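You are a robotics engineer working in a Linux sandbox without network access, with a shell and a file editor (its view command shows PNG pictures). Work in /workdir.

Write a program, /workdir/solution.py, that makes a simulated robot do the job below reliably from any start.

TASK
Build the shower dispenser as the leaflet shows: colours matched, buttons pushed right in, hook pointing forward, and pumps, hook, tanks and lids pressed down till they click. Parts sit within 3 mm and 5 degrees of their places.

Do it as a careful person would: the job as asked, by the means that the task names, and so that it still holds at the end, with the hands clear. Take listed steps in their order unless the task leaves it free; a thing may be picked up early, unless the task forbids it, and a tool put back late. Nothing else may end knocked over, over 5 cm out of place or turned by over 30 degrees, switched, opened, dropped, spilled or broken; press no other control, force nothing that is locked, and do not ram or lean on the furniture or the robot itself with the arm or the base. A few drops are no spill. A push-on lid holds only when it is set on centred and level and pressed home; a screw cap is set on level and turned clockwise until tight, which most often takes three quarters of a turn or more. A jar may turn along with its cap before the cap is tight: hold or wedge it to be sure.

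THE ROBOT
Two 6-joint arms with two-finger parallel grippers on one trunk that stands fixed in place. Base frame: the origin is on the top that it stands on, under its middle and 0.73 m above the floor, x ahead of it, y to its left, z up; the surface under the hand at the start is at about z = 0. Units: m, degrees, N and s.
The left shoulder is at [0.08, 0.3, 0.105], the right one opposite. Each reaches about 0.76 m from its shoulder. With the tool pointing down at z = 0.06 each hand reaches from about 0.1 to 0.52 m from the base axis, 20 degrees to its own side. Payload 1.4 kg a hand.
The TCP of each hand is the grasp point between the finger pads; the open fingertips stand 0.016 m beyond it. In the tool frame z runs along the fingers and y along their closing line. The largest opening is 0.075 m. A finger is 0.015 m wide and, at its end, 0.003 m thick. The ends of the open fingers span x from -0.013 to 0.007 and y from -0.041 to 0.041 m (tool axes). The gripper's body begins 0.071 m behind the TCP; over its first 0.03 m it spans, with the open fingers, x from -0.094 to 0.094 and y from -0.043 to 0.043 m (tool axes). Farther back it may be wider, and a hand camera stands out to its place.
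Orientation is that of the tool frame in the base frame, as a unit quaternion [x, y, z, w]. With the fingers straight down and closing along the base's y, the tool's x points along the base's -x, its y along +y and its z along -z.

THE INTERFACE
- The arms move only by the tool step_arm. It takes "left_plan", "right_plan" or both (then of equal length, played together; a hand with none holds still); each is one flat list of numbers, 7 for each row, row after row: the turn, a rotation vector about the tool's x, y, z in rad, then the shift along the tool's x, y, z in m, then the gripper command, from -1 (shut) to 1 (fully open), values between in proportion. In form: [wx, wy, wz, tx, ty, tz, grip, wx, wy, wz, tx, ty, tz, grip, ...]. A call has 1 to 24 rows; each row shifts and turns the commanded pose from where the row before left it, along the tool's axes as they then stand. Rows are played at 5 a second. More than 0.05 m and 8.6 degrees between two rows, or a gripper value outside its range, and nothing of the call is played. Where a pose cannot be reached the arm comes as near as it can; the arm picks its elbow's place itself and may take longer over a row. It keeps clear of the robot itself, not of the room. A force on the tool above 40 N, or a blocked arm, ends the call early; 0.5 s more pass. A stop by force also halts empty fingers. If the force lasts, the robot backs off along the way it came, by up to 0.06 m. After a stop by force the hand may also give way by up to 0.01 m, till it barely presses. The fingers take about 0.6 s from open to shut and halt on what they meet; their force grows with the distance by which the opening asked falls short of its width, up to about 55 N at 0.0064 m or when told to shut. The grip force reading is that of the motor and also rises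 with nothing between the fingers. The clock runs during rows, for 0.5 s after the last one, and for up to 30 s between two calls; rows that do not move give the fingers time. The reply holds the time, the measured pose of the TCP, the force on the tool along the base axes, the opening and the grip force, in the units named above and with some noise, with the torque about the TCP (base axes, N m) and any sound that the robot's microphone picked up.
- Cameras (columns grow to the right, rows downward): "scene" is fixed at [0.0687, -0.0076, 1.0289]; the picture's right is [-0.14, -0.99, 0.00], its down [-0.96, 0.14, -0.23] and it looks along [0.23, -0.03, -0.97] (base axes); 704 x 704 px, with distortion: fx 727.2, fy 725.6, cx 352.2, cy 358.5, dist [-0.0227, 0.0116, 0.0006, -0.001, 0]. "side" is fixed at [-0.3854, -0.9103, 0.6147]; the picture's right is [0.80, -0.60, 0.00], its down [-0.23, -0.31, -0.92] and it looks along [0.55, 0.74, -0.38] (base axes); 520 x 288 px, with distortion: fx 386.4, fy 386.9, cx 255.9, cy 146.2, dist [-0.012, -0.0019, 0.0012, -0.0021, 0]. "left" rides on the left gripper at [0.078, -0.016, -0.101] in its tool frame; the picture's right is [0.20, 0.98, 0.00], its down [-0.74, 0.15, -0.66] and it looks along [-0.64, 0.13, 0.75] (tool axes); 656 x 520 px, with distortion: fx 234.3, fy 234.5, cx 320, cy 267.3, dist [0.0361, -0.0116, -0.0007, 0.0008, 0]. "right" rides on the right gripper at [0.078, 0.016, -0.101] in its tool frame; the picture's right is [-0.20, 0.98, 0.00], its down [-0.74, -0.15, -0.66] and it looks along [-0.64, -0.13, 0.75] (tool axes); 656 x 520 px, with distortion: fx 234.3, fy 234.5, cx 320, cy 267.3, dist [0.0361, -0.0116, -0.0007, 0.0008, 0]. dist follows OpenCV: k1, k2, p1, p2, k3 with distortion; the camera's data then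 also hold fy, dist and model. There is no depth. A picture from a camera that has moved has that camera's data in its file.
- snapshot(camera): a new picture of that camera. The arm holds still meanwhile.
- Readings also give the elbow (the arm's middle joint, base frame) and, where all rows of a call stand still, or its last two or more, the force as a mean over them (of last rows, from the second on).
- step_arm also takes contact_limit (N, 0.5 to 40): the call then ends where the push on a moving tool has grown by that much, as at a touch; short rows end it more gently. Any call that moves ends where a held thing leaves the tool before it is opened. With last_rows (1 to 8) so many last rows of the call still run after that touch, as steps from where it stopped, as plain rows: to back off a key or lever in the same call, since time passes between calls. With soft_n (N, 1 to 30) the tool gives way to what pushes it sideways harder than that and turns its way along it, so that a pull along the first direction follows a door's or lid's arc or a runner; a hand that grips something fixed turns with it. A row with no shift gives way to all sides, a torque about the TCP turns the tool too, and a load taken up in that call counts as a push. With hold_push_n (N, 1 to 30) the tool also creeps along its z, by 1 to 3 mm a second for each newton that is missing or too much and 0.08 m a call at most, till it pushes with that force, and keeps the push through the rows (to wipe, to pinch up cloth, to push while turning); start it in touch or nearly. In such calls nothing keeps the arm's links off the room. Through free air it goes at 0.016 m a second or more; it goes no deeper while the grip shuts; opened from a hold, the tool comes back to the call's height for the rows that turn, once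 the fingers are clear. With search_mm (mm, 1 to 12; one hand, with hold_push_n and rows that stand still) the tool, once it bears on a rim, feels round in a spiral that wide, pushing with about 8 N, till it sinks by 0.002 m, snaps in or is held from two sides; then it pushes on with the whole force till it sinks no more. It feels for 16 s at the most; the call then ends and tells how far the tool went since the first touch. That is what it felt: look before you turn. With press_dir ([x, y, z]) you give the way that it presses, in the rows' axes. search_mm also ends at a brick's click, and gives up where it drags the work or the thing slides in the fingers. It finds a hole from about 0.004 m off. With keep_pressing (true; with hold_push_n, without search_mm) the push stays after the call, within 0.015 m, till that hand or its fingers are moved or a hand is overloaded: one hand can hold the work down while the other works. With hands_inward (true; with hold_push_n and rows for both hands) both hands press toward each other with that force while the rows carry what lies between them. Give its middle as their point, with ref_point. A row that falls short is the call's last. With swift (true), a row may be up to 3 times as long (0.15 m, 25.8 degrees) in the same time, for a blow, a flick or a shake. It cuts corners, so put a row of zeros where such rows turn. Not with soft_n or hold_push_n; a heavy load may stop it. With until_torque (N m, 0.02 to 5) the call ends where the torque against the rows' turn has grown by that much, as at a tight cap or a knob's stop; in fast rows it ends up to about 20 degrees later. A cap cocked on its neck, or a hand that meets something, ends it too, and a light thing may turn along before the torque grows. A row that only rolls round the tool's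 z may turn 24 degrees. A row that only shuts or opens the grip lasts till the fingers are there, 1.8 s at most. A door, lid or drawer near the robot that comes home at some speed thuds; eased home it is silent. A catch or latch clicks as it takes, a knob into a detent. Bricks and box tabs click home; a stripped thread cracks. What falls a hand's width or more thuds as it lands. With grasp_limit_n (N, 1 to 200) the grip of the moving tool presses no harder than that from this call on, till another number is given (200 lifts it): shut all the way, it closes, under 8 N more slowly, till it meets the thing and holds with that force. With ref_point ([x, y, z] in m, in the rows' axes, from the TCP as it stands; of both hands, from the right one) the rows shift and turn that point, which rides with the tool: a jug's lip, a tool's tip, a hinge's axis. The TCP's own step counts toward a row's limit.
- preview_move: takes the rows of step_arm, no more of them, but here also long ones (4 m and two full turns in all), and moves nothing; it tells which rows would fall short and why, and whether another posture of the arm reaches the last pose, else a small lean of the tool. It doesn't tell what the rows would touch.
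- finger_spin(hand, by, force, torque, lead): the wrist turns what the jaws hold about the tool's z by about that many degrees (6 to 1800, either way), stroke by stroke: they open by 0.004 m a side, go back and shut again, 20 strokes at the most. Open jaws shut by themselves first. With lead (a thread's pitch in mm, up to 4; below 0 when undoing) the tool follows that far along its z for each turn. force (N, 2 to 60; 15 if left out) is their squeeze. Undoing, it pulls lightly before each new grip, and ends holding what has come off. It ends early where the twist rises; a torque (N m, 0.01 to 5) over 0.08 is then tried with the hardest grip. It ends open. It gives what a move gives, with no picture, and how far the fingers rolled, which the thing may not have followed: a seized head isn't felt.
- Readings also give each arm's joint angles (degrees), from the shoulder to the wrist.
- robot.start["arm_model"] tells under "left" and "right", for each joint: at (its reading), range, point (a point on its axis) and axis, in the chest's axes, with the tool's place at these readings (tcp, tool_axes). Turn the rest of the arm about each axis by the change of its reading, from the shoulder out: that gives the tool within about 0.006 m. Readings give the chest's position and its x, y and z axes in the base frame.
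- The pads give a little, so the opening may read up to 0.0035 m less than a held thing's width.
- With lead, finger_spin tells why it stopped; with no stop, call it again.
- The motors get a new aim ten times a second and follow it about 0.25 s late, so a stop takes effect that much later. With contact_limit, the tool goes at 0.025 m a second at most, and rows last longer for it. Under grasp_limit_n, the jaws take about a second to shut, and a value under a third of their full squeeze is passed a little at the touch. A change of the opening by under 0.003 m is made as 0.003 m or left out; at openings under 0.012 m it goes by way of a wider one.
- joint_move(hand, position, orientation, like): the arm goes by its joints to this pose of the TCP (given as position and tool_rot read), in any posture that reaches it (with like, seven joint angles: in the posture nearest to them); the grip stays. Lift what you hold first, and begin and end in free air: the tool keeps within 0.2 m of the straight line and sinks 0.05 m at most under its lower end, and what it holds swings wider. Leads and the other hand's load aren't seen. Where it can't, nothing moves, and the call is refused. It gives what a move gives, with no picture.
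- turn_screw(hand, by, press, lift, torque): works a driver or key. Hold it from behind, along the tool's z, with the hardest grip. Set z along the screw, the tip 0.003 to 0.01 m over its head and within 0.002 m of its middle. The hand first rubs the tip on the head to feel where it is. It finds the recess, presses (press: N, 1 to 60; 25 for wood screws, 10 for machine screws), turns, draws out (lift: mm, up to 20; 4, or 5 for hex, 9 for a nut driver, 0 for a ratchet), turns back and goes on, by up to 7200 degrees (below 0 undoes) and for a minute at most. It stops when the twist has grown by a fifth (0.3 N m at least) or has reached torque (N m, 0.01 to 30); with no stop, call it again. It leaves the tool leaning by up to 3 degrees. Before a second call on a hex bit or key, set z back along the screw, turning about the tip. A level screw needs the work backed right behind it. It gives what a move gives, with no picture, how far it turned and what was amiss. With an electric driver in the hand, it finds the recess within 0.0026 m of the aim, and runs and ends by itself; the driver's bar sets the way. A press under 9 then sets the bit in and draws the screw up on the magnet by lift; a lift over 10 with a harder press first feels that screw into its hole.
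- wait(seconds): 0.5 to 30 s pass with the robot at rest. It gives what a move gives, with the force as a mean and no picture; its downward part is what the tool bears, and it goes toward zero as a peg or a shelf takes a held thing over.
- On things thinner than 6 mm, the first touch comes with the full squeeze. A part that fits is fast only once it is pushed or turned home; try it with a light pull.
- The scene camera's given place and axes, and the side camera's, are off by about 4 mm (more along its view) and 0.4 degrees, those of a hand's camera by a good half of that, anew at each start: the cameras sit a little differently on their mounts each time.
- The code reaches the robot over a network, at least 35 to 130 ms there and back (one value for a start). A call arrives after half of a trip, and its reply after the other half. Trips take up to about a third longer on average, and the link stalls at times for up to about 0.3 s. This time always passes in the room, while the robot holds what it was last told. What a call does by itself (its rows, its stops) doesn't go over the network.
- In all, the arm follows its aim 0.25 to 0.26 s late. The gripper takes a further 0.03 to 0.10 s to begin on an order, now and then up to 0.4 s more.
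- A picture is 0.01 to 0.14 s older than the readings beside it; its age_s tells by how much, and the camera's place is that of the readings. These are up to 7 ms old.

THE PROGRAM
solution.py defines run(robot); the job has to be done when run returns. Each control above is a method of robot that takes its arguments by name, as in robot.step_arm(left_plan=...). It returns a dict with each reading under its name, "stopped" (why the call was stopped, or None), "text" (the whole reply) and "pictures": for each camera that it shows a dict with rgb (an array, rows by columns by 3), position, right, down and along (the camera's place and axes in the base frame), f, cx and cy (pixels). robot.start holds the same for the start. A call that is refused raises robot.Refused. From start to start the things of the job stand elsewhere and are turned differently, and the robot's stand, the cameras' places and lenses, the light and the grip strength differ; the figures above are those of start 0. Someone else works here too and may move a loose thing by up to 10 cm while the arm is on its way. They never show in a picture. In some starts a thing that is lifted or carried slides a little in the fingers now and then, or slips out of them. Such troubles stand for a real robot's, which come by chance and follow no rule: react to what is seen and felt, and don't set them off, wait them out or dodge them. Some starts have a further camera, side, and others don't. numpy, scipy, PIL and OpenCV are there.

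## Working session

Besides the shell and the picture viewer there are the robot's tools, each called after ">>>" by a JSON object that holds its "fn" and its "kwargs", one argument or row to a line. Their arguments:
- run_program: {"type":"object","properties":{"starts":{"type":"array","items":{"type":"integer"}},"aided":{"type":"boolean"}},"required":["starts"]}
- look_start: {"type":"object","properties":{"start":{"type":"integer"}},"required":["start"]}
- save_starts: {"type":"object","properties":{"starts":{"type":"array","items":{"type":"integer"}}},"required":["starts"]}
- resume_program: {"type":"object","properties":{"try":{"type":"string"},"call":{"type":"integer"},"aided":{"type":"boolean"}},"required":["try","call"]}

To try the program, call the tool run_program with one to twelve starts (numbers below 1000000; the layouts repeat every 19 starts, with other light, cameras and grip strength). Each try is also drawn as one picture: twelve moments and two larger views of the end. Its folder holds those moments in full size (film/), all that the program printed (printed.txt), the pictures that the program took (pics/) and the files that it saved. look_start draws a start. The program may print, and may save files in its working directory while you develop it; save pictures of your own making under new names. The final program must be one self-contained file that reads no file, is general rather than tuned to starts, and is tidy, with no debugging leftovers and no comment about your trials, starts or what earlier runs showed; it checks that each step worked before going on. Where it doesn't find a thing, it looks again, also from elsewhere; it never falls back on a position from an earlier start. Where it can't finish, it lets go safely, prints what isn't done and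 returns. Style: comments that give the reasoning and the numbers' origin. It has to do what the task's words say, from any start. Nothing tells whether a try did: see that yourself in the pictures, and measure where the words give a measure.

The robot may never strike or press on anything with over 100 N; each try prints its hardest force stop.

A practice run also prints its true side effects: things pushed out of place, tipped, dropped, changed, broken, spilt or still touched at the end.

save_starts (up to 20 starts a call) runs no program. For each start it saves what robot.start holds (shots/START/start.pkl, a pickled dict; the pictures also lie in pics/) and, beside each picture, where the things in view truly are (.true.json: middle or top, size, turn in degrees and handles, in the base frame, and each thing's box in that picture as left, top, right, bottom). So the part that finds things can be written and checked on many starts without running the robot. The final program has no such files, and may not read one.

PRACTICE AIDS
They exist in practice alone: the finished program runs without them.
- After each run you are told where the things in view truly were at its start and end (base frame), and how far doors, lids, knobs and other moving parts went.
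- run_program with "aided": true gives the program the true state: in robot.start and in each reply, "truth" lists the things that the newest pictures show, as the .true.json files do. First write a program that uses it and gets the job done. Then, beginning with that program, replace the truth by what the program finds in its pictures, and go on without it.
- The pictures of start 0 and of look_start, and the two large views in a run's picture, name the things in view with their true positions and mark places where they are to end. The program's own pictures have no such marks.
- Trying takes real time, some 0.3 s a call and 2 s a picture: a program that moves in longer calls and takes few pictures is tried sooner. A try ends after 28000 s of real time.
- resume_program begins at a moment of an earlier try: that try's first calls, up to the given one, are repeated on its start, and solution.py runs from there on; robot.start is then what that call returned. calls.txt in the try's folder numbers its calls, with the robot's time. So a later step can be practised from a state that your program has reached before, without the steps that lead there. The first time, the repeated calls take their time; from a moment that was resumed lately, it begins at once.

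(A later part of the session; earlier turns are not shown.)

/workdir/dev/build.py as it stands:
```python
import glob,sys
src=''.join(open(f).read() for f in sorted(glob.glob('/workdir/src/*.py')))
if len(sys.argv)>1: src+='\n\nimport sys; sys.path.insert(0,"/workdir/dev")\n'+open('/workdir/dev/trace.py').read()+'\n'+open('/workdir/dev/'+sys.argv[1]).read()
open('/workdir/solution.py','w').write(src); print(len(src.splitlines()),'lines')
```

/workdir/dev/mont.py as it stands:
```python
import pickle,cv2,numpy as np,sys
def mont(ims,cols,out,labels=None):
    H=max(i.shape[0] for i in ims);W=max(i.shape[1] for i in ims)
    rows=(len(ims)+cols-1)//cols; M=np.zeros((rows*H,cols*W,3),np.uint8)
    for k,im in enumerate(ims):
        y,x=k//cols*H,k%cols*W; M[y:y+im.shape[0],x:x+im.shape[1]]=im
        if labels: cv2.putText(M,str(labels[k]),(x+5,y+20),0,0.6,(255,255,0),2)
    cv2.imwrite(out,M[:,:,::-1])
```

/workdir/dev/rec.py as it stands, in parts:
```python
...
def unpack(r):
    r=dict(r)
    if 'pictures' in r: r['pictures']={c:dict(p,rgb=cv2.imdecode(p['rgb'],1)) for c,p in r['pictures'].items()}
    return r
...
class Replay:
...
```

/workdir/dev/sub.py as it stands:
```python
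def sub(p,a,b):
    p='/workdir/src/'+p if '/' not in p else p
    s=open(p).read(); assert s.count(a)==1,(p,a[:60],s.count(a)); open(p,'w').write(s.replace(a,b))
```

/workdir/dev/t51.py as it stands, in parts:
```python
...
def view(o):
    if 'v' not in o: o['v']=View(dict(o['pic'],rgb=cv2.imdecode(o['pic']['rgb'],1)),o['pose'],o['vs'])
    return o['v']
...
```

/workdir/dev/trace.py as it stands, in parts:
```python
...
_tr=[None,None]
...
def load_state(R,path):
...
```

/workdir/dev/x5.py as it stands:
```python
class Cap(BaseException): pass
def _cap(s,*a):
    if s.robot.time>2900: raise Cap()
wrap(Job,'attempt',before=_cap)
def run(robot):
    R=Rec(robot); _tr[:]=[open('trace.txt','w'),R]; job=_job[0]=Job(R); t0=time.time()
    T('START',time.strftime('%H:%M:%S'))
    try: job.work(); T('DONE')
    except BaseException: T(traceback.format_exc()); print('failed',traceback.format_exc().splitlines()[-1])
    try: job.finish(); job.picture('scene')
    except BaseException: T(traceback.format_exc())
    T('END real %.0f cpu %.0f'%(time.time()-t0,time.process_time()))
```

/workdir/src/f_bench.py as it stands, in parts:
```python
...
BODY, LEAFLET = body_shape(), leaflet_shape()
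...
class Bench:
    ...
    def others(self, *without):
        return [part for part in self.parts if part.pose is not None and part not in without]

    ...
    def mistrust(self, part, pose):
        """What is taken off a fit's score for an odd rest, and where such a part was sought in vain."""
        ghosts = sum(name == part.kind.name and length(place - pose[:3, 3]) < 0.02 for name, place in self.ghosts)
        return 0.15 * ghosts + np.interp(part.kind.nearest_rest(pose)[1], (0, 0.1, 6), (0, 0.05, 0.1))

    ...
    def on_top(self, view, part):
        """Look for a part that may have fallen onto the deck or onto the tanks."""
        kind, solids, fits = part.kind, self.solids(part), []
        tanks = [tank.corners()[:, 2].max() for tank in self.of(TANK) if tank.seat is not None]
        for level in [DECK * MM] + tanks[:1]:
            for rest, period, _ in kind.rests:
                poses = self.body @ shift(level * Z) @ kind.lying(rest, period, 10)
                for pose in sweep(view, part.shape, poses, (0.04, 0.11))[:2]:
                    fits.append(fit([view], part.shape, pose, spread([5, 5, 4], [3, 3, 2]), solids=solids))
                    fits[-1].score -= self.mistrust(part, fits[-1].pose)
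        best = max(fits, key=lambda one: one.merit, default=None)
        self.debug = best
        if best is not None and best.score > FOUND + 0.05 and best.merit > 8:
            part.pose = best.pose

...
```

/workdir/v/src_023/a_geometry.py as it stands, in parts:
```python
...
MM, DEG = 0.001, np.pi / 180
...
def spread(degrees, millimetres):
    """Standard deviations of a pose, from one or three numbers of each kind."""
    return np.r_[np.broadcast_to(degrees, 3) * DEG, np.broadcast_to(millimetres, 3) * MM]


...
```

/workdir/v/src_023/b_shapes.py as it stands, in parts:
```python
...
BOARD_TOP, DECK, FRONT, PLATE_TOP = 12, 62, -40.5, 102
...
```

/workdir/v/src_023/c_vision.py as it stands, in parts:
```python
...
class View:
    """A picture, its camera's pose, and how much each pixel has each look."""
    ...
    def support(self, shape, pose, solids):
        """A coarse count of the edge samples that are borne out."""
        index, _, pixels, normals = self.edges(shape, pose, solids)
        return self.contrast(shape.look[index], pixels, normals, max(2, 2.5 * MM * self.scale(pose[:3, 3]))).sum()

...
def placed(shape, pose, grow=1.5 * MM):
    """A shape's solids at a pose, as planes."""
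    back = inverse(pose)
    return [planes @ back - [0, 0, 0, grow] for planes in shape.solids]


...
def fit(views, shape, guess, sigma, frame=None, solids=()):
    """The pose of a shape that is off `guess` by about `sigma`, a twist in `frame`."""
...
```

```bash
cd /workdir; cat dev/trace.py dev/looks.py dev/tr.sh; ls runs | tail -30; ls runs/023_start80 runs/023_start80/st | head -80
```

```text
import os,pickle,time,traceback,functools
from rec import Rec
np.set_printoptions(suppress=True,linewidth=200,precision=2)
def sixs(v): return '['+' '.join('%5.2f'%a for a in np.r_[v[:3]/DEG,v[3:]/MM])+']'
_tr=[None,None]
def T(*a):
    r=_tr[1]; line=('%4d %6.1f '%(r.n,r.time) if r is not None else '')+' '.join(str(x) for x in a)
    if _tr[0] is None: print(line)
    else: _tr[0].write(line+'\n'); _tr[0].flush()
def wrap(cls,name,before=None,after=None):
    f=getattr(cls,name)
    @functools.wraps(f)
    def g(*a,**k):
        c=before(*a,**k) if before else None; t=time.process_time()
        r=f(*a,**k)
        if after: after(r,c,time.process_time()-t,*a,**k)
        return r
    setattr(cls,name,g)
_loc=[]
wrap(Bench,'locate',after=lambda r,c,t,*a:_loc.append(r))
wrap(Job,'register',before=lambda s,arm,v:(_loc.clear(),arm.tool())[1],after=lambda r,c,t,s,arm,v:T('  reg',arm.hand,r,'%.2f/%d x%d'%(_loc[-1].score,_loc[-1].count,len(_loc)),sixs(untwist(inverse(c)@arm.tool())),'%.1fs'%t))
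def true_of(p,P):
    """the true entry nearest to pose P, with its centre in the program's frame"""
    R=_tr[1]
    if R is None or not R.truth: return None
    nm={'pump':'pump unit','hook':'flannel hook'}.get(p.kind.name)
    c=[t for t in R.truth if t['name']==nm or (p.colour and t['name'].startswith(p.colour) and t['name'].endswith(p.kind.name))]
    B=[t for t in R.start['truth'] if t['name']=='dispenser body'][0]['centre']
    ctr=carry(inverse(_job[0].bench.body)@P,np.array([[-0.0125,0,0.0015]])*(p.kind is HOOK))[0]
    c=[(np.array(t['centre'])-[B[0],B[1],0],t) for t in c]
    if not c: return None
    x,t=min(c,key=lambda a:length(a[0]-ctr))
    return 'true %s tilt %s yaw %s, est-true %s'%(np.round(x/MM),t['tilt'],t['yaw'],np.round((ctr-x)/MM,1))
_job=[None]
def rel(P): return sixs(untwist(inverse(_job[0].bench.body)@P))
def pstr(P): P=inverse(_job[0].bench.body)@P; return '%s up%s'%(np.round(P[:3,3]/MM),np.round(P[2,:3],2))
wrap(Job,'find_in_hand',before=lambda s,arm,v,f:arm.grasp,after=lambda r,c,t,s,arm,v,f:T('  hand %.2f/%d'%(s.debug.score,s.debug.count),sixs(untwist(shift(-PAD*Z)@inverse(arm.grasp)@c@shift(PAD*Z))),'gap %.1f'%(arm.gap/MM)))
wrap(Job,'look',after=lambda r,c,t,s,arm,*a,**k:arm.part is not None and T('   ',true_of(arm.part,arm.tool()@inverse(arm.grasp))))
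wrap(Arm,'settle',before=lambda s,*a:_tr[1].n,after=lambda r,c,t,s,g,b,ax,p,w:T('  settle x%d'%(_tr[1].n-c),'%.1f'%(s.aside(g,ax,p)/MM),sixs(untwist(inverse(g)@s.tool()))))
wrap(Arm,'nose_in',after=lambda r,c,t,s,g,*a:T('  glide',(s.tool()[:3,3]-g[:3,3])/MM,'F',s.force))
wrap(Arm,'set_fingers',after=lambda r,c,t,s,g,**k:T('  fingers %.1f -> %.1f'%(g/MM,s.gap/MM),_tr[1].last[s.hand+'_grip_force']))
wrap(Plan,'pick',after=lambda r,c,t,s,*a,**k:T(' pick',s.part.name,pstr(s.part.pose),'cost %.1f'%r[0],r[1].hand,'lean %.0f'%(np.arccos(np.clip(-r[2][2,2],-1,1))/DEG),'w%.0f'%(s.kind.widths[r[3]]/MM),'%.1fs'%t,true_of(s.part,s.part.pose)))
wrap(Plan,'place',after=lambda r,c,t,s,arm:T(' place','SEAT%.0f'%(r.depth/MM) if r.seat is not None else 'stage',pstr(r.pose),'lean %.0f'%(np.arccos(np.clip(-(r.pose@arm.grasp)[2,2],-1,1))/DEG)))
wrap(Bench,'review',after=lambda r,c,t,s,v,close:T('  review',close,'lost',[p.name for p in r],'missing',[p.name for p in s.parts if p.pose is None and not p.held],'%.1fs'%t))
def odd(r):
    return ' | '.join(l for l in r['text'].split('\n') if not l.startswith(('time','left_','right_','chest','left joints','right joints','truth','stops so far','head pan')))
wrap(Arm,'take',after=lambda r,c,t,s,rep:odd(rep) and _tr[1] is not None and T('  TEXT',odd(rep)[:400]))
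def save_state(job,arm=None):
    R=job.robot; parts=job.bench.parts
    os.makedirs('st',exist_ok=True); st=dict(arm=None if arm is None else job.arms.index(arm),scene=job.scene,rng=job.rng,bench={k:v for k,v in vars(job.bench).items() if k!='parts'},
        parts=[{k:v for k,v in vars(p).items() if k not in('kind','shape','debug')} for p in parts],
        arms=[{k:(parts.index(v) if k=='part' and v is not None else v) for k,v in vars(a).items() if k!='robot'} for a in job.arms],start=R.start.get('truth'))
    pickle.dump(st,open('st/%s_%d.pkl'%('state' if arm is None else 'look',R.n),'wb'))
def load_state(R,path):
    st=pickle.load(open(path,'rb')); job=Job.__new__(Job); job.robot=R; job.bench=Bench(); job.scene=st['scene']; job.rng=st['rng']; job.searches=job.setbacks=0
    vars(job.bench).update(st['bench'])
    for p,d in zip(job.bench.parts,st['parts']): vars(p).update(d)
    job.arms=[]
    for d in st['arms']:
        a=Arm.__new__(Arm); a.pops=a.unseen=a.landings=0; vars(a).update(d); a.robot=R
        if a.part is not None: a.part=job.bench.parts[a.part]
        job.arms.append(a)
    for a,o in zip(job.arms,job.arms[::-1]): a.neighbour=o.outline(o.parked)
    R.start=dict(R.start,truth=st['start']); _job[0]=job; job.looker=None if st.get('arm') is None else job.arms[st['arm']]
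    return job
wrap(Job,'look',before=lambda s,arm,*a,**k:save_state(s,arm))
wrap(Arm,'bear',after=lambda r,c,t,s,g,w,p,F:T('  bear %.0f'%length(F),(carry(s.tool(),p[None])-carry(g,p[None]))[0]/MM,'F',s.force,'lag %.1f'%(abs(s.aim-s.q).max()/DEG)))
wrap(Job,'measure',after=lambda r,c,t,s,p,v:T('  measure %.1f %.2f/%d'%(r/MM,s.debug.score,s.debug.count),sixs(untwist(inverse(p.seat)@p.pose)),true_of(p,p.pose)))
wrap(Job,'sink',before=lambda s,arm,st,*a:T(' gate',sixs(untwist(inverse(shift(st.out*(st.depth+3*MM))@a[0]@inverse(arm.grasp))@arm.tool()@inverse(arm.grasp)))),after=lambda r,c,t,s,arm,st,*a:T(' sink',r,((arm.tool()@inverse(arm.grasp))[:3,3]-st.pose[:3,3])/MM))
wrap(Job,'best_push',after=lambda r,c,t,s,p:T(' push',p.name,r.arm.hand,'cost %.1f lean %.0f'%(r.cost,between(r.tool[:3,2],-Z)/DEG),'%.1fs'%t))
wrap(Job,'look_at',before=lambda s,spot,*a:T(' look_at',np.round(carry(inverse(s.bench.body),spot[None])[0]/MM)))
wrap(Job,'pursue',before=lambda s,plan,cost:cost+plan.part.attempts>7 and T(' unblock',plan.part.name,'%.1f'%cost))
wrap(Job,'shove',before=lambda s,p,arm,poses,by:T('SHOVE',p.name,pstr(p.pose),arm.hand,by/MM))
wrap(Bench,'on_top',after=lambda r,c,t,s,v,p:T(' on_top',p.name,p.pose is not None,s.debug and '%.2f/%d %s'%(s.debug.score,s.debug.count,pstr(s.debug.pose)),true_of(p,s.debug.pose)))
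wrap(Part,'arrive',after=lambda r,c,t,s:T('HOME',s.name,true_of(s,s.pose)))
wrap(Job,'report',before=lambda s,tr:T('TROUBLE',tr,'' if isinstance(tr,Trouble) else traceback.format_exc()))
wrap(Job,'advance',before=lambda s,w:(save_state(s),T('ADVANCE',[p.name for p in w])))
"""python3 looks.py RUN n1 n2 ... : redo these looks with the present code (n = number of the snapshot call)"""
from load import *
import rec,load
exec(open('trace.py').read(),vars(load)); from load import *; from load import _tr,_job
def redo(d,n,L=None):
    R=rec.Replay(d) if L is None else L; R.n=n-1; _tr[:]=[None,R]
    job=load_state(R,f'{d}/st/look_{n-1}.pkl'); load.save_state=lambda *a:None
    return job,job.looker,job.look(job.looker)
def show(job,arm,v,s=1.5,crop=None):
    b=job.bench; items=[(BODY,b.body)]+[(p.shape,p.pose) for p in b.others()]
    im=overlay(v,items,s,gamma=0.7); so=v.solids; v.solids=placed(finger_shape(arm.gap),arm.tool(),-0.5*MM)
    for sh,P,col in ([(arm.part.shape,arm.tool()@inverse(arm.grasp),(0,255,255))] if arm.part else [])+[(finger_shape(arm.gap),arm.tool(),(0,255,0))]:
        for u in v.edges(sh,P)[2]: cv2.circle(im,tuple(np.round(((u+.5)*s-.5)*16).astype(int)),14,col,-1,cv2.LINE_AA,4)
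    v.solids=so
    if crop:
        c=v.project(carry(arm.tool(),np.array([[0,0,0.01]])))[0]*s; x,y=np.clip(c-crop/2,0,np.array(im.shape[1::-1])-crop).astype(int); im=im[y:y+crop,x:x+crop]
    return im
if __name__=='__main__':
    d=sys.argv[1]; R=rec.Replay(d); ims=[]; ns=[int(a) for a in sys.argv[2:] if a.isdigit()]; zoom='z' in sys.argv
    for n in ns: ims.append(show(*redo(d,n,R),*((2.5,600) if zoom else (1.4,None))))
    mont(ims,3 if zoom else 2,'../v/a.png',ns)
#!/bin/bash
# tr.sh RUN [from] [to] : compact trace
awk -v a=${2:-0} -v b=${3:-99999} '{if ($1 ~ /^[0-9]+$/) n=$1} n+0>=a && n+0<=b' /workdir/runs/$1/trace.txt | grep -v "TEXT head pan" | grep -v "reg .* True" | grep -v "review .* lost \[\] missing \[\]" | sed -E 's/^ *([0-9]+) +[0-9.]+ /\1 /; s/ +/ /g; s/\[ /[/g; s/ \]/]/g; s/\. / /g; s/\.\]/]/g; s/ [0-9.]+s / /; s/ [0-9.]+s$//' | cut -c1-220
021_start57
021_start59
021_start60
021_start61
021_start63
021_start64
022_start58
022_start65
022_start66
022_start67
022_start68
022_start70
022_start71
022_start72
022_start73
022_start74
022_start75
022_start80
023_start58
023_start61
023_start68
023_start75
023_start80
023_start81
023_start82
023_start83
023_start84
023_start85
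023_start86
023_start87
runs/023_start80:
calls.txt
film
film.png
log.pkl
log1.pkl
log2.pkl
log3.pkl
log4.pkl
log5.pkl
log6.pkl
pics
printed.txt
solution.py
st
trace.txt

runs/023_start80/st:
look_1003.pkl
look_1008.pkl
look_101.pkl
look_1011.pkl
look_1021.pkl
look_1027.pkl
look_1030.pkl
look_1034.pkl
look_104.pkl
look_1040.pkl
look_1043.pkl
look_1049.pkl
look_1056.pkl
look_1062.pkl
look_1066.pkl
look_1072.pkl
look_1077.pkl
look_1083.pkl
look_1086.pkl
look_1089.pkl
look_1095.pkl
look_1098.pkl
look_1104.pkl
look_1108.pkl
look_111.pkl
look_1111.pkl
look_1114.pkl
look_1120.pkl
look_1125.pkl
look_1128.pkl
look_1133.pkl
look_1138.pkl
look_1141.pkl
look_1151.pkl
look_1157.pkl
look_1160.pkl
look_1163.pkl
look_1168.pkl
look_1172.pkl
look_1174.pkl
look_1180.pkl
look_1185.pkl
look_1190.pkl
look_1194.pkl
look_1196.pkl
look_1201.pkl
look_1204.pkl
look_1210.pkl
look_1214.pkl
look_1220.pkl
look_1224.pkl
look_1226.pkl
look_1231.pkl
look_1235.pkl
look_124.pkl
look_1241.pkl
look_1246.pkl
look_1252.pkl
look_1257.pkl
look_1260.pkl
look_1270.pkl
look_1277.pkl
```

```bash
cd /workdir/dev; cat rec.py; ls ../runs/023_start80/st | grep state | sort -t_ -k2 -n | tr '\n' ' '; grep -n "scene" ../runs/023_start80/calls.txt | tail -25 | cut -c1-60 | tr '\n' ';'
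```

```text
"""dev wrapper: records every call, and can replay them."""
import pickle,cv2,numpy as np,os,time
def pack(r):
    r=dict(r)
    if 'pictures' in r: r['pictures']={c:dict(p,rgb=cv2.imencode('.png',p['rgb'],[cv2.IMWRITE_PNG_COMPRESSION,1])[1]) for c,p in r['pictures'].items()}
    return r
def unpack(r):
    r=dict(r)
    if 'pictures' in r: r['pictures']={c:dict(p,rgb=cv2.imdecode(p['rgb'],1)) for c,p in r['pictures'].items()}
    return r
class Rec:
    def __init__(s,robot,n0=0):
        s.robot=robot; s.start=robot.start; s.Refused=robot.Refused; s.f=open('log.pkl','wb'); s.n=n0; s.last=robot.start; s.truth=robot.start.get('truth'); s.time=0; s.k_=0
        s.put(('start',{'n0':n0},pack(robot.start)))
    def put(s,x):
        if s.f.tell()>25e6: s.k=getattr(s,'k_',0)+1; s.k_=s.k; s.f.close(); s.f=open('log%d.pkl'%s.k,'wb')
        pickle.dump(x,s.f); s.f.flush()
    def __getattr__(s,name):
        if name.startswith('__'): raise AttributeError(name)
        def call(**k):
            r=getattr(s.robot,name)(**k); s.n+=1; s.put((name,k,pack(r)))
            if 'left_position' in r: s.last=r; s.time=r['time']
            if r.get('truth'): s.truth=r['truth']
            return r
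        return call
def load_log(d):
    L=[]
    for k in range(99):
        p=os.path.join(d,'log%s.pkl'%(k or ''))
        if not os.path.exists(p): break
        f=open(p,'rb')
        while True:
            try: L.append(pickle.load(f))
            except Exception: break
    return L
class End(BaseException): pass
class Replay:
    class Refused(Exception): pass
    def __init__(s,d,n=0,stop=None):
        s.L=load_log(d); s.start=unpack(s.L[0][2]); s.n0=s.L[0][1].get('n0',0); s.n=s.n0; s.stop=stop or len(s.L)-1+s.n0; s.last=s.start; s.truth=s.start.get('truth'); s.time=0
    def __getattr__(s,name):
        if name.startswith('__'): raise AttributeError(name)
        def call(**k):
            if s.n>=s.stop: raise End('end')
            s.n+=1; nm,kk,r=s.L[s.n-s.n0]
            if nm!=name or set(k)!=set(kk): raise End(f'call {s.n} differs: {nm} {list(kk)} vs {name} {list(k)}')
            if 'left_position' in r: s.last=r; s.time=r['time']
            if r.get('truth'): s.truth=r['truth']
            return unpack(r)
        return call
state_37.pkl state_58.pkl state_66.pkl state_107.pkl state_118.pkl state_157.pkl state_168.pkl state_196.pkl state_204.pkl state_206.pkl state_232.pkl state_241.pkl state_243.pkl state_291.pkl state_300.pkl state_302.pkl state_327.pkl state_337.pkl state_361.pkl state_373.pkl state_397.pkl state_408.pkl state_451.pkl state_464.pkl state_487.pkl state_498.pkl state_544.pkl state_561.pkl state_573.pkl state_585.pkl state_597.pkl state_610.pkl state_615.pkl state_778.pkl state_898.pkl state_1016.pkl state_1146.pkl state_1265.pkl state_1384.pkl 
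```

```bash
cd /workdir/dev; cat > t66.py <<'E'
from looks import *
from load import _tr,_job
import glob
def scene_after(R,n):
    for k in range(n+1,len(R.L)):
        nm,kk,r=R.L[k]
        if nm=='snapshot' and kk['camera']=='scene': return k,rec.unpack(r)
def test(run,states,names=None):
    d='../runs/'+run; R=rec.Replay(d); _tr[:]=[None,R]
    for n in states:
        job=load_state(R,f'{d}/st/state_{n}.pkl'); k,r=scene_after(R,n); R.truth=r.get('truth') or R.truth; R.n=k
        v=View(r['pictures']['scene'],job.scene); b=job.bench; seen=set()
        for p in b.parts:
            if p.seat is None and (p.name in names if names else p.kind.name not in seen) or (names and p.name in names):
                seen.add(p.kind.name); old=p.pose,p.seat; p.pose=p.seat=None; t=time.time(); b.on_top(v,p); p.pose,p.seat=old
if __name__=='__main__':
    test('023_start80',[615],['green lid'])
    for run in ('023_start84','023_start75'):
        st=sorted(int(f.split('_')[-1][:-4]) for f in glob.glob(f'../runs/{run}/st/state_*'))
        test(run,st[::7])
E
time python3 t66.py 2>&1 | cut -c1-170
```

```text
 618    0.0  on_top green lid True 0.80/66 [ 14. -49. 165.] up[-0.02  0.01  1.  ] true [ 14. -49. 166.] tilt 180 yaw 90.0, est-true [-0.3  0.2 -0.5]
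  37    0.0  on_top pump True 0.50/62 [   3. -111.   74.] up[-1.    0.01  0.  ] true [ 114. -122.   24.] tilt 90 yaw 143.0, est-true [-111.    11.4   49.9]
  37    0.0  on_top hook True 0.51/55 [-35. -81.  84.] up[ 0.85 -0.11  0.51] true [-103. -150.   20.] tilt 90 yaw -96.0, est-true [66.8 77.1 53.9]
  37    0.0  on_top blue button False 0.36/35 [-29.  89.  80.] up[ 0.01 -1.   -0.01] true [ -77. -285.   23.] tilt 0 yaw -62.0, est-true [ 47.7 373.9  57.1]
  37    0.0  on_top blue tank True 0.63/61 [  7.  88. 110.] up[-0.    0.06  1.  ] true [  23. -182.   39.] tilt 90 yaw -41.0, est-true [-16.3 269.8  70.6]
  37    0.0  on_top blue lid True 0.85/42 [-27.  81.  89.] up[-1.    0.03  0.01] true [ -6. 340.  21.] tilt 0 yaw -91.0, est-true [ -21.1 -259.    67.8]
 213    0.0  on_top hook True 0.51/54 [-34. -81.  84.] up[ 0.85 -0.11  0.51] true [-103. -150.   20.] tilt 90 yaw -96.0, est-true [67.5 77.  54. ]
 213    0.0  on_top blue button False 0.32/49 [-42.  87.  73.] up[ 0.   -0.01  1.  ] true [ -77. -285.   23.] tilt 0 yaw -62.0, est-true [ 35.5 372.2  50.1]
 213    0.0  on_top blue tank True 0.59/56 [  7.  88. 110.] up[ 0.05 -0.02 -1.  ] true [  23. -182.   39.] tilt 90 yaw -43.0, est-true [-15.8 270.4  70.7]
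 213    0.0  on_top blue lid True 0.84/42 [-27.  80.  89.] up[-1.    0.06  0.01] true [ -6. 340.  21.] tilt 0 yaw -91.0, est-true [ -20.5 -259.7   67.8]
 300    0.0  on_top hook True 0.50/55 [-34. -80.  84.] up[ 0.85 -0.1   0.51] true [-103. -150.   20.] tilt 90 yaw -96.0, est-true [67.6 77.3 53.9]
 300    0.0  on_top blue tank True 0.62/57 [  7.  88. 110.] up[-0.01  0.05  1.  ] true [  23. -182.   39.] tilt 90 yaw -42.0, est-true [-15.7 270.1  70.6]
 300    0.0  on_top blue lid True 0.83/46 [-26.  81.  89.] up[-0.99  0.11  0.01] true [ -6. 340.  21.] tilt 0 yaw -91.0, est-true [ -20.4 -259.4   67.8]
 464    0.0  on_top blue tank True 0.82/59 [  2.  93. 204.] up[0.02 0.02 1.  ] true [  23. -182.   39.] tilt 90 yaw -47.0, est-true [-20.9 274.9 165.5]
 464    0.0  on_top blue lid True 0.83/42 [-32.  81.  89.] up[-1.   -0.05  0.03] true [ -6. 340.  21.] tilt 0 yaw -91.0, est-true [ -26.3 -259.4   67.8]
  44    0.0  on_top pump False 0.34/60 [ 5. 89. 74.] up[-1.    0.02 -0.04] true [72. 87. 24.] tilt 90 yaw -162.0, est-true [-66.6   1.5  50. ]
  44    0.0  on_top hook False 0.45/46 [ 46. 111.  85.] up[0.89 0.11 0.44] true [ -40. -187.   20.] tilt 90 yaw -122.0, est-true [ 88.9 291.2  54.8]
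  44    0.0  on_top blue button False 0.32/55 [-35.  74.  80.] up[-0.04 -0.98 -0.18] true [-121. -290.   23.] tilt 0 yaw 138.0, est-true [ 86.2 364.3  56.9]
  44    0.0  on_top blue tank False 0.28/186 [-7. 67. 89.] up[-0.98 -0.1   0.15] true [  87. -176.   39.] tilt 90 yaw 136.0, est-true [-93.9 243.4  50.3]
  44    0.0  on_top blue lid False 0.30/55 [-29.  74.  90.] up[-1.   -0.05 -0.04] true [  4. 318.  21.] tilt 0 yaw -90.0, est-true [ -33.1 -244.4   68.5]
 189    0.0  on_top hook False 0.37/74 [-29.  94.  70.] up[ 0.02 -1.   -0.04] true [ -40. -187.   20.] tilt 90 yaw -122.0, est-true [  9.2 268.8  49.6]
 189    0.0  on_top blue button False 0.34/58 [-29.  63.  81.] up[-0.98  0.16 -0.08] true [-121. -290.   23.] tilt 0 yaw 138.0, est-true [ 91.8 352.7  57.8]
 189    0.0  on_top blue tank False 0.30/190 [-13.  67.  89.] up[-0.99 -0.08  0.13] true [  87. -176.   39.] tilt 90 yaw 140.0, est-true [-99.9 243.3  49.8]
 189    0.0  on_top blue lid False 0.36/59 [-16.  74.  70.] up[ 0.03 -0.02  1.  ] true [  4. 318.  21.] tilt 0 yaw -90.0, est-true [ -20.1 -243.8   49.5]
 269    0.0  on_top hook False 0.43/67 [-10.  95.  70.] up[ 0.12 -0.98  0.18] true [ -40. -187.   20.] tilt 90 yaw -122.0, est-true [ 28.7 269.2  48.5]
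 269    0.0  on_top green button False 0.35/57 [-28. -45.  81.] up[-0.99  0.13 -0.07] true [-118.  267.   23.] tilt 0 yaw -23.0, est-true [  89.9 -311.7   57.5]
 269    0.0  on_top blue tank False 0.28/191 [-12.  68.  88.] up[-1.   -0.07 -0.  ] true [  87. -176.   39.] tilt 90 yaw 138.0, est-true [-99.3 243.6  49.1]
 269    0.0  on_top blue lid False 0.29/68 [-42.  74.  70.] up[ 0.01 -0.1   0.99] true [  4. 318.  21.] tilt 0 yaw -90.0, est-true [ -45.8 -243.7   49.2]
 459    0.0  on_top blue tank False 0.36/109 [-39.  59. 108.] up[ 0.09  0.13 -0.99] true [  87. -176.   39.] tilt 90 yaw 141.0, est-true [-125.9  235.3   69.4]
 459    0.0  on_top blue lid False 0.32/68 [-42.  74.  70.] up[ 0.02 -0.1   0.99] true [  4. 318.  21.] tilt 0 yaw -90.0, est-true [ -46.4 -243.6   49.1]
 619    0.0  on_top pink lid True 0.52/50 [-42.  11.  70.] up[-0.11 -0.02  0.99] true [ 125. -301.   21.] tilt 0 yaw 128.0, est-true [-166.9  311.8   49.5]
real	0m14.962s
user	0m14.784s
sys	0m0.309s
```

```bash
cd /workdir; cat src/c_vision.py
```

```text
# --------------------------------------------------------------------------
# Vision: fitting a shape's edges to pictures.
# --------------------------------------------------------------------------

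def soft(value, width):
    return 1 / (1 + np.exp(np.clip(-value / width, -20, 20)))


def sample(image, pixels):
    """Bilinear look-up of an n x m array of pixels."""
    return cv2.remap(image, pixels.astype(np.float32), None, cv2.INTER_LINEAR,
                     borderMode=cv2.BORDER_REPLICATE)


def given_pose(picture):
    axes = np.array([picture["right"], picture["down"], picture["along"]]).T
    return rigid(Rotation.from_matrix(axes).as_matrix(), picture["position"])


class View:
    """A picture, its camera's pose, and how much each pixel has each look."""

    def __init__(self, picture, pose, solids=()):
        self.pose, self.solids = pose, list(solids)
        self.rgb = picture["rgb"].astype(np.float32)
        self.focal = np.array([picture["f"], picture.get("fy", picture["f"])])
        self.centre = np.array([picture["cx"], picture["cy"]])
        self.lens = np.array(picture.get("dist", np.zeros(5)), float)
        self.size = np.array(self.rgb.shape[1::-1])
        # Ratios of the channels stay put when the light changes. As logarithms
        # (red / green, blue / green), the board is at (0.31, -0.16).
        red, green, blue = np.log(cv2.GaussianBlur(self.rgb, (0, 0), 0.7) + 8).transpose(2, 0, 1)
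        u, v, level = red - green, blue - green, (red + green + blue) / 3
        board = (abs(u - 0.31) < 0.12) & (abs(v + 0.16) < 0.12) & (abs(level - 4.45) < 0.45)
        middle = 4.5
        if board.mean() > 0.02:
            u, v = u - np.median(u[board]) + 0.31, v - np.median(v[board]) - 0.16
            middle = np.median(level[board])
        # The limits lie between white (0.05, 0) and each colour with the lamp's glare on it.
        rosy = u + 0.1 * soft(red - np.log(256), 0.01)  # where red is at its top, there is more of it
        tints = np.array([np.minimum(v - u - 0.16, -u - 0.03), np.minimum(rosy - 0.15, rosy + 1.5 * v - 0.26),
                          np.minimum(-u, -v) - 0.06])
        grey = soft(0.23 - u + v, 0.05) * soft(-tints.max(0), 0.035)
        # A part tints the white beside it, so its own fuller colour must count for more.
        colours = list(soft(tints, 0.035) * np.clip(0.7 + tints, 0.7, 1.2))
        bright = soft(level - middle - 0.2, 0.1)
        brown = soft(u - 0.22, 0.03) * soft(-v, 0.03) * soft(middle + 0.5 - level, 0.1)
        # A pump is told from the board by its hue, and from grey things by its brightness.
        black, white = grey * (1 - bright), grey * bright
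        self.looks = np.array(colours + [2 * level, -2 * level, grey, black, brown, soft(-v - 0.8, 0.05),
                                         0.8 * (black - level), 0.5 * (white + grey + level), 2 * level],
                              np.float32)
        # How much a step in brightness, either way, counts for an edge of each look.
        self.blind = 1.0 * (np.array(LOOKS) == "crease")

    def project(self, points):
        local = (points - self.pose[:3, 3]) @ self.pose[:3, :3]
        flat = local[..., :2] / np.maximum(local[..., 2:], 0.01)
        x, y = flat[..., 0], flat[..., 1]
        k1, k2, p1, p2, k3 = self.lens
        r2 = np.minimum(x * x + y * y, 3.6)  # the lens model folds back beyond the corners
        gain = 1 + r2 * (k1 + r2 * (k2 + r2 * k3))
        bent = np.stack([x * gain + 2 * p1 * x * y + p2 * (r2 + 2 * x * x),
                         y * gain + 2 * p2 * x * y + p1 * (r2 + 2 * y * y)], -1)
        return bent * self.focal + self.centre

    def at_height(self, pixels, z):
        """Where the rays of these pixels meet a level plane."""
        flat = cv2.undistortPoints(((pixels - self.centre) / self.focal).reshape(-1, 1, 2),
                                   np.eye(3), self.lens)[:, 0]
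        rays = np.c_[flat, np.ones(len(flat))] @ self.pose[:3, :3].T
        eye = self.pose[:3, 3]
        return eye + rays * ((z - eye[2]) / np.minimum(rays[:, 2], -1e-3))[:, None]

    def scale(self, point):
        """Pixels per metre at a point."""
        return self.focal[0] / np.maximum((point - self.pose[:3, 3]) @ self.pose[:3, 2], 0.03)

    def outline(self, corners):
        """A mask of what a convex thing with these corners covers."""
        pairs = np.array(list(itertools.combinations(corners, 2)))
        points = np.linspace(pairs[:, 0], pairs[:, 1], 12).reshape(-1, 3)
        points = points[unit(points - self.pose[:3, 3]) @ self.pose[:3, 2] > 0.3]
        mask = np.zeros(self.size[::-1], np.uint8)
        if len(points) > 2:
            cv2.fillConvexPoly(mask, cv2.convexHull(np.rint(self.project(points)).astype(np.int32)), 1)
        return mask

    def blobs(self, look, z, allowed, least=0.5):
        """Patches of a look, laid on a level plane: their points and areas."""
        mask = (self.looks[LOOKS.index(look)] > least).astype(np.uint8) & allowed
        mask = cv2.morphologyEx(mask, cv2.MORPH_OPEN, np.ones((3, 3), np.uint8))
        for contour in cv2.findContours(mask, cv2.RETR_LIST, cv2.CHAIN_APPROX_NONE)[0]:
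            if cv2.contourArea(contour, oriented=True) < 0:  # the others are holes
                points = self.at_height(contour[:, 0].astype(float), z)
                yield points, cv2.contourArea(points[:, :2].astype(np.float32))

    def sees(self, points, solids=()):
        """Which points are in the picture, with no solid in front of them."""
        pixels, eye = self.project(points), self.pose[:3, 3]
        seen = ((pixels > 3) & (pixels < self.size - 4)).all(1)
        seen &= (points - eye) @ self.pose[:3, 2] > 0.02
        for planes in self.solids + list(solids):
            start = planes[:, :3] @ eye + planes[:, 3]
            rate = (points[seen] - eye) @ planes[:, :3].T
            share = -start / np.where(abs(rate) < 1e-12, 1e-12, rate)
            enter = np.where(rate < 0, share, 0).max(1)
            leave = np.where(rate >= 0, share, 1).min(1)
            seen[seen] = np.maximum(enter, 0) >= np.minimum(leave, 1)
        return seen

    def edges(self, shape, pose, solids=()):
        """The edge samples in sight: numbers, points, pixels and inward normals."""
        to_eye = unit(carry(inverse(pose), self.pose[None, :3, 3]) - shape.points)
        least = np.where(shape.hidden.any(1), 0, 0.15)  # marks blur at a grazing angle
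        # An edge seen end on covers few pixels, so it keeps only as few of its samples.
        kept = np.arange(len(least)) * 0.618 % 1 < 1.25 * across(shape.along, to_eye)
        facing = (shape.face * to_eye).sum(1)
        if shape.chrome and not self.blind.all():  # by its hue, a face that mirrors the board is board
            kept &= shape.hidden.any(1) | ((2 * facing[:, None] * shape.face - to_eye) @ pose[2, :3] > 0)
        index = np.flatnonzero(kept & (facing > least) & ((shape.hidden * to_eye).sum(1) <= 0))
        points = carry(pose, shape.points[index])
        seen = self.sees(points, list(solids) + placed(shape, pose, -0.4 * MM))
        index, points = index[seen], points[seen]
        pixels = self.project(points)
        along, inward = (self.project(points + 1e-4 * way[index] @ pose[:3, :3].T) - pixels
                         for way in (shape.along, shape.inward))
        normals = unit(along[:, ::-1] * [-1, 1])
        return index, points, pixels, normals * np.sign((normals * inward).sum(1))[:, None]

    def contrast(self, looks, pixels, normals, reach):
        """How much more of its look lies inside each edge than outside it."""
        inner, outer = (np.clip(np.rint(pixels + way * reach * normals), 0, self.size - 1).astype(int)
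                        for way in (1, -1))
        step = self.looks[looks, inner[..., 1], inner[..., 0]] - self.looks[looks, outer[..., 1], outer[..., 0]]
        if self.blind[looks].any():
            plain = self.looks[-1, inner[..., 1], inner[..., 0]] - self.looks[-1, outer[..., 1], outer[..., 0]]
            step = np.where(self.blind[looks], np.maximum(step, self.blind[looks] * np.minimum(abs(plain), 1)), step)
        return np.clip(step, -0.5, 1)

    def support(self, shape, pose, solids):
        """A coarse count of the edge samples that are borne out."""
        index, _, pixels, normals = self.edges(shape, pose, solids)
        return self.contrast(shape.look[index], pixels, normals, max(2, 2.5 * MM * self.scale(pose[:3, 3]))).sum()

    def search(self, looks, pixels, normals, reach):
        """The offset of the best edge along each normal, and its strength (0 to 1)."""
        offsets = np.arange(-round(2 * reach), round(2 * reach) + 1) / 2
        line = pixels[:, None] + offsets[:, None] * normals[:, None]
        across = normals[:, None]
        step = length(sample(self.rgb, line + across / 2) - sample(self.rgb, line - across / 2))
        # A bright colour bleeds 2 px into a dark ground, but a narrow mark must be sampled nearer.
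        match = np.sort([self.contrast(looks[:, None], line, across, r) for r in (1.6, 2.6, 3.6)], 0)[1:].mean(0)
        strength = np.clip(1.3 * match, 0, 1) * np.minimum(1.3 * step / (step + 10), 1)
        peak = (step[:, 1:-1] >= step[:, 2:]) & (step[:, 1:-1] > step[:, :-2])
        strength = strength[:, 1:-1] * peak
        best = (strength * np.exp(-0.5 * (offsets[1:-1] / reach) ** 2)).argmax(1)
        row = np.arange(len(best))
        a, b, c = (step[row, best + k] for k in range(3))
        fine = np.clip(0.5 * (a - c) / np.minimum(a - 2 * b + c, -1e-6), -1, 1)
        return offsets[best + 1] + fine / 2, strength[row, best]

    def slopes(self, points, normals, frame):
        """Pixels that each edge moves along its normal for a twist in `frame`."""
        local = (points - self.pose[:3, 3]) @ self.pose[:3, :3]
        pull = normals * self.focal / local[:, 2:]
        pull = np.c_[pull, -(pull * local[:, :2]).sum(1) / local[:, 2]]
        pull = pull @ self.pose[:3, :3].T @ frame[:3, :3]
        return np.c_[np.cross(carry(inverse(frame), points), pull), pull]


def placed(shape, pose, grow=1.5 * MM):
    """A shape's solids at a pose, as planes."""
    back = inverse(pose)
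    return [planes @ back - [0, 0, 0, grow] for planes in shape.solids]


@dataclass
class Fit:
    pose: np.ndarray
    score: float        # the share of the edges in sight that were found in place
    count: int          # edge samples in sight
    weight: np.ndarray  # what the pictures tell of a twist in the fit's frame (1 / covariance)

    @property
    def merit(self):
        """The edges explained, beyond the 0.3 of them that chance may give."""
        return (self.score - 0.3) * self.count


def fit(views, shape, guess, sigma, frame=None, solids=()):
    """The pose of a shape that is off `guess` by about `sigma`, a twist in `frame`."""
    frame = shift(guess[:3, 3]) if frame is None else frame
    local = inverse(frame) @ guess
    rng = np.random.default_rng(0)

    def sightings(six):
        pose = frame @ twist(six) @ local
        found = [(view, *view.edges(shape, pose, solids)) for view in views]
        return [entry for entry in found if len(entry[1])]

    def doubt(found, sigma):
        """By how many pixels the edges may be off."""
        return max([np.sqrt(((view.slopes(points, normals, frame) * sigma) ** 2).sum(1).mean())
                    for view, _, points, _, normals in found], default=0)

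    # Far off, nearest edges mislead: draw poses and keep the best, in rounds.
    six, width = np.zeros(6), sigma
    found = sightings(six)
    for _ in range(7):
        off = doubt(found, width)
        if off < 1.5:
            break
        draws = six + width * np.r_[np.zeros((1, 6)), rng.normal(size=(300, 6))]
        poses, merit = frame @ twist(draws) @ local, -0.7 * ((draws / sigma) ** 2).sum(1)
        for view, index, points, _, normals in found:
            pick = rng.permutation(len(index))[:200]
            pixels = view.project(carry(poses, shape.points[index[pick]]))
            widest = np.maximum(5 * MM * view.scale(points[pick, None]), 5)  # within the narrower marks
            for reach in (2, np.clip(off / 2, 3, widest)):
                merit += view.contrast(shape.look[index[pick]], pixels, normals[pick], reach).sum(1) / 2
        best = draws[np.argsort(-merit)[:15]]
        six, width = best[:7].mean(0), 0.25 * width + 0.75 * best.std(0)
        found = sightings(six)

    # Then Gauss-Newton on the distances to the edges, searching ever nearer.
    weight, hits = np.zeros((6, 6)), [np.zeros(0)]
    for reach in (6, 4, 3, 2.5, 2, 2):
        if not found:
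            break
        # Close by, the 0.25 mm to which a shape is known count for more than the blur.
        coarse = np.concatenate([np.hypot(0.95, 0.35 * MM * view.scale(points))
                                 for view, _, points, _, _ in found])
        reach = min(reach, 2 + 2 * doubt(found, sigma))
        slope, offset, strength = (np.concatenate(column) for column in zip(*[
            (view.slopes(points, normals, frame),
             *view.search(shape.look[index], pixels, normals, reach * np.median(coarse) ** 2))
            for view, index, points, pixels, normals in found]))
        slope, offset, step = slope / coarse[:, None], offset / coarse, np.zeros(6)
        for _ in range(4):
            miss = offset - slope @ step
            trust = strength / (1 + (miss / (reach / 4)) ** 2) / (reach / 3) ** 2
            weight = slope.T @ (trust[:, None] * slope)
            step = np.linalg.solve(weight + np.diag(sigma ** -2.0),
                                   slope.T @ (trust * offset) - six / sigma ** 2)
        hits = [strength * np.exp(-0.5 * ((offset - slope @ step) / 0.8) ** 2)]
        six = untwist(twist(step) @ twist(six))
        found = sightings(six)
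    hits = hits[0]
    return Fit(frame @ twist(six) @ local, hits.sum() / max(len(hits), 1), len(hits), weight)


def sweep(view, shape, poses, span, solids=()):
    """Slide a shape over the table from each pose; the best places, likeliest first."""
    step = 3 * MM if max(span) < 0.06 else 5 * MM
    slides = np.stack(np.meshgrid(*(np.arange(-s, s + MM, step) for s in span)), -1).reshape(-1, 2)
    results = []
    for pose in poses:
        index, points, pixels, normals = view.edges(shape, pose, solids)
        if len(index) < 12:
            continue
        pick = np.unique(np.linspace(0, len(index) - 1, 90).astype(int))
        rates = np.array([view.project(points[pick] + MM * way) - pixels[pick] for way in (X, Y)]) / MM
        moved = pixels[pick] + np.tensordot(slides, rates, 1)
        reach = max(2, step * view.scale(pose[:3, 3]))
        merit = view.contrast(shape.look[index[pick]], moved, normals[pick], reach).mean(1)
        # Of two equal matches, the one that explains more edges is the likelier.
        results.append((merit.max() * len(index) ** 0.3, shift([*slides[merit.argmax()], 0]) @ pose))
    return [pose for _, pose in sorted(results, key=lambda result: -result[0])]
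```

```bash
cd /workdir/dev; python3 - <<'E'
from sub import sub
sub('f_bench.py','''        for level in [DECK * MM] + tanks[:1]:
''','''        known = [(BODY, self.body)] + [(other.shape, other.pose) for other in self.others(part)]
        for level in [DECK * MM] + tanks[:1]:
''')
sub('f_bench.py','''                    fits.append(fit([view], part.shape, pose, spread([5, 5, 4], [3, 3, 2]), solids=solids))
                    fits[-1].score -= self.mistrust(part, fits[-1].pose)
''','''                    found = fit([view], part.shape, pose, spread([5, 5, 4], [3, 3, 2]), solids=solids)
                    # Edges that it would hide, and that are seen all the same, speak against it.
                    hidden = sum(view.support(*one, []) - view.support(*one, placed(part.shape, found.pose))
                                 for one in known)
                    found.score -= self.mistrust(part, found.pose) + max(hidden, 0) / max(found.count, 1)
                    fits.append(found)
''')
E
time python3 t66.py 2>&1 | cut -c1-100
```

```text
 618    0.0  on_top green lid True 0.57/66 [ 14. -49. 165.] up[-0.02  0.01  1.  ] true [ 14. -49. 16
  37    0.0  on_top pump False 0.07/78 [  4. -99.  85.] up[0.01 0.05 1.  ] true [ 114. -122.   24.] 
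  37    0.0  on_top hook False 0.12/60 [ -2. 109.  84.] up[ 0.02 -0.05  1.  ] true [-103. -150.   20
  37    0.0  on_top blue button False -0.61/35 [-29.  89.  80.] up[ 0.01 -1.   -0.01] true [ -77. -2
  37    0.0  on_top blue tank False -0.37/61 [  7.  88. 110.] up[-0.    0.06  1.  ] true [  23. -182
  37    0.0  on_top blue lid False -0.00/42 [-27.  81.  89.] up[-1.    0.03  0.01] true [ -6. 340.  
 213    0.0  on_top hook False 0.22/60 [ -2. 109.  84.] up[ 0.02 -0.03  1.  ] true [-103. -150.   20
 213    0.0  on_top blue button False -0.37/49 [-42.  87.  73.] up[ 0.   -0.01  1.  ] true [ -77. -2
 213    0.0  on_top blue tank False -1.21/47 [ 10.  88. 110.] up[-0.01 -0.02  1.  ] true [  23. -182
 213    0.0  on_top blue lid False -0.01/42 [-27.  80.  89.] up[-1.    0.06  0.01] true [ -6. 340.  
 300    0.0  on_top hook False 0.14/60 [ -2. 109.  84.] up[ 0.03 -0.04  1.  ] true [-103. -150.   20
 300    0.0  on_top blue tank False -1.58/46 [ 10.  86. 110.] up[-0.02 -0.07  1.  ] true [  23. -182
 300    0.0  on_top blue lid False -0.03/46 [-26.  81.  89.] up[-0.99  0.11  0.01] true [ -6. 340.  
 464    0.0  on_top blue tank False -1.00/59 [  2.  93. 204.] up[0.02 0.02 1.  ] true [  23. -182.  
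 464    0.0  on_top blue lid False -0.15/42 [-27.  80.  89.] up[-1.    0.06  0.01] true [ -6. 340.  
  44    0.0  on_top pump False 0.03/94 [10. 77. 85.] up[-0.19 -0.1   0.98] true [72. 87. 24.] tilt 9
  44    0.0  on_top hook False 0.24/30 [40. 56. 85.] up[-0.06 -0.   -1.  ] true [ -40. -187.   20.] 
  44    0.0  on_top blue button False -0.40/55 [-35.  74.  80.] up[-0.04 -0.98 -0.18] true [-121. -2
  44    0.0  on_top blue tank False -0.58/112 [-20.  57. 110.] up[-0.02  0.08 -1.  ] true [  87. -17
  44    0.0  on_top blue lid False -0.58/55 [-29.  74.  90.] up[-1.   -0.05 -0.04] true [  4. 318.  
 189    0.0  on_top hook False 0.05/30 [31. 92. 85.] up[-0.05 -0.01 -1.  ] true [ -40. -187.   20.] 
 189    0.0  on_top blue button False -0.38/58 [-29.  63.  81.] up[-0.98  0.16 -0.08] true [-121. -2
 189    0.0  on_top blue tank False -0.39/155 [-22.  55. 110.] up[0.08 0.06 0.99] true [  87. -176. 
 189    0.0  on_top blue lid False -0.70/55 [-29.  73.  89.] up[-1.   -0.04 -0.02] true [  4. 318.  
 269    0.0  on_top hook False 0.07/32 [33. 90. 84.] up[-0.07 -0.05 -1.  ] true [ -40. -187.   20.] 
 269    0.0  on_top green button False -0.15/55 [-25. -45.  80.] up[ 0.14 -0.99 -0.02] true [-118.  
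 269    0.0  on_top blue tank False -0.54/151 [-21.  55. 110.] up[0.08 0.05 1.  ] true [  87. -176. 
 269    0.0  on_top blue lid False -1.15/37 [-42.  80.  89.] up[-1.    0.03  0.01] true [  4. 318.  
 459    0.0  on_top blue tank False -0.57/123 [-34. -53. 205.] up[0.03 0.13 0.99] true [  87. -176. 
 459    0.0  on_top blue lid False -0.27/37 [-21. -95. 184.] up[-1.  0. -0.] true [  4. 318.  21.] t
 619    0.0  on_top pink lid False -2.12/18 [-24.   8.  89.] up[-1.    0.03 -0.01] true [ 125. -301.
real	0m21.216s
user	0m20.586s
sys	0m0.353s
```

```bash
cd /workdir/dev; (python3 scenes.py > ../v/scenes.txt 2>&1 &) ; python3 lint.py; timeout 400 python3 ghost.py 0 5 2>&1 | tail -12 | cut -c1-200; sleep 60; tail -25 ../v/scenes.txt | cut -c1-200
```

```text
unused local middle in lambda
unused local half in rounded
unused local radius in rounded
unused local z in rounded
unused local angle in rounded
unused local looks in search
unused local grow in placed
unused local back in placed
unused local pose in sightings
unused local sigma in doubt
unused local points in sweep
unused local k in hand_balls
unused local radius in hand_balls
unused local back in hand_balls
unused local kind in of
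unused local without in others
unused local taken in seats
unused local self in costs
unused local arm in boxes
unused local self in hover
unused local self in report
unused attr debug
long lines 0 of 2260
0 ok   [ 0.32 -0.19]  n 18 54s entry2 green button
1 ok   [ 0.32 -0.09]  n 20 49s 
2 ok   [0.32 0.01]  n 20 40s 
3 ok   [0.32 0.01]  n 17 28s 
4 ok   [0.32 0.01]  n 19 42s tight pump 3.1
```

```bash
sleep 100; tail -25 /workdir/v/scenes.txt | cut -c1-200; cd /workdir/dev; python3 build.py x5.py; rm -rf ../v/src_024; cp -r ../src ../v/src_024; df -h /workdir | tail -1
```

```text
016_start35 ['pump missing', 'pump missing', 'blue button missing', 'pink lid off 10 ([np.float64(0.64), np.float64(0.64)])']
018_start35 ['pump missing', 'pump missing', 'blue button missing', 'pink lid off 10 ([np.float64(0.65), np.float64(0.65)])']
018_start47 ['pump missing', 'pink tank missing']
019_start35 ['pump missing', 'pump missing', 'blue button missing', 'pink lid off 11 ([np.float64(0.67), np.float64(0.67)])']
019_start47 ['pump missing', 'pink tank missing']
020_start24 ['blue button missing']
020_start35 ['pump missing', 'pump missing', 'blue button missing', 'pink lid off 10 ([np.float64(0.66), np.float64(0.66)])']
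022_start66 ['pink tank missing']
022_start68 ['pump missing']
022_start71 ['green button missing']
022_start75 ['pump missing', 'pump missing']
34 scenes; score percentiles [0.47 0.56 0.7  0.8 ]
2353 lines
/dev/vda        252G  8.7G   73G  11% /
```

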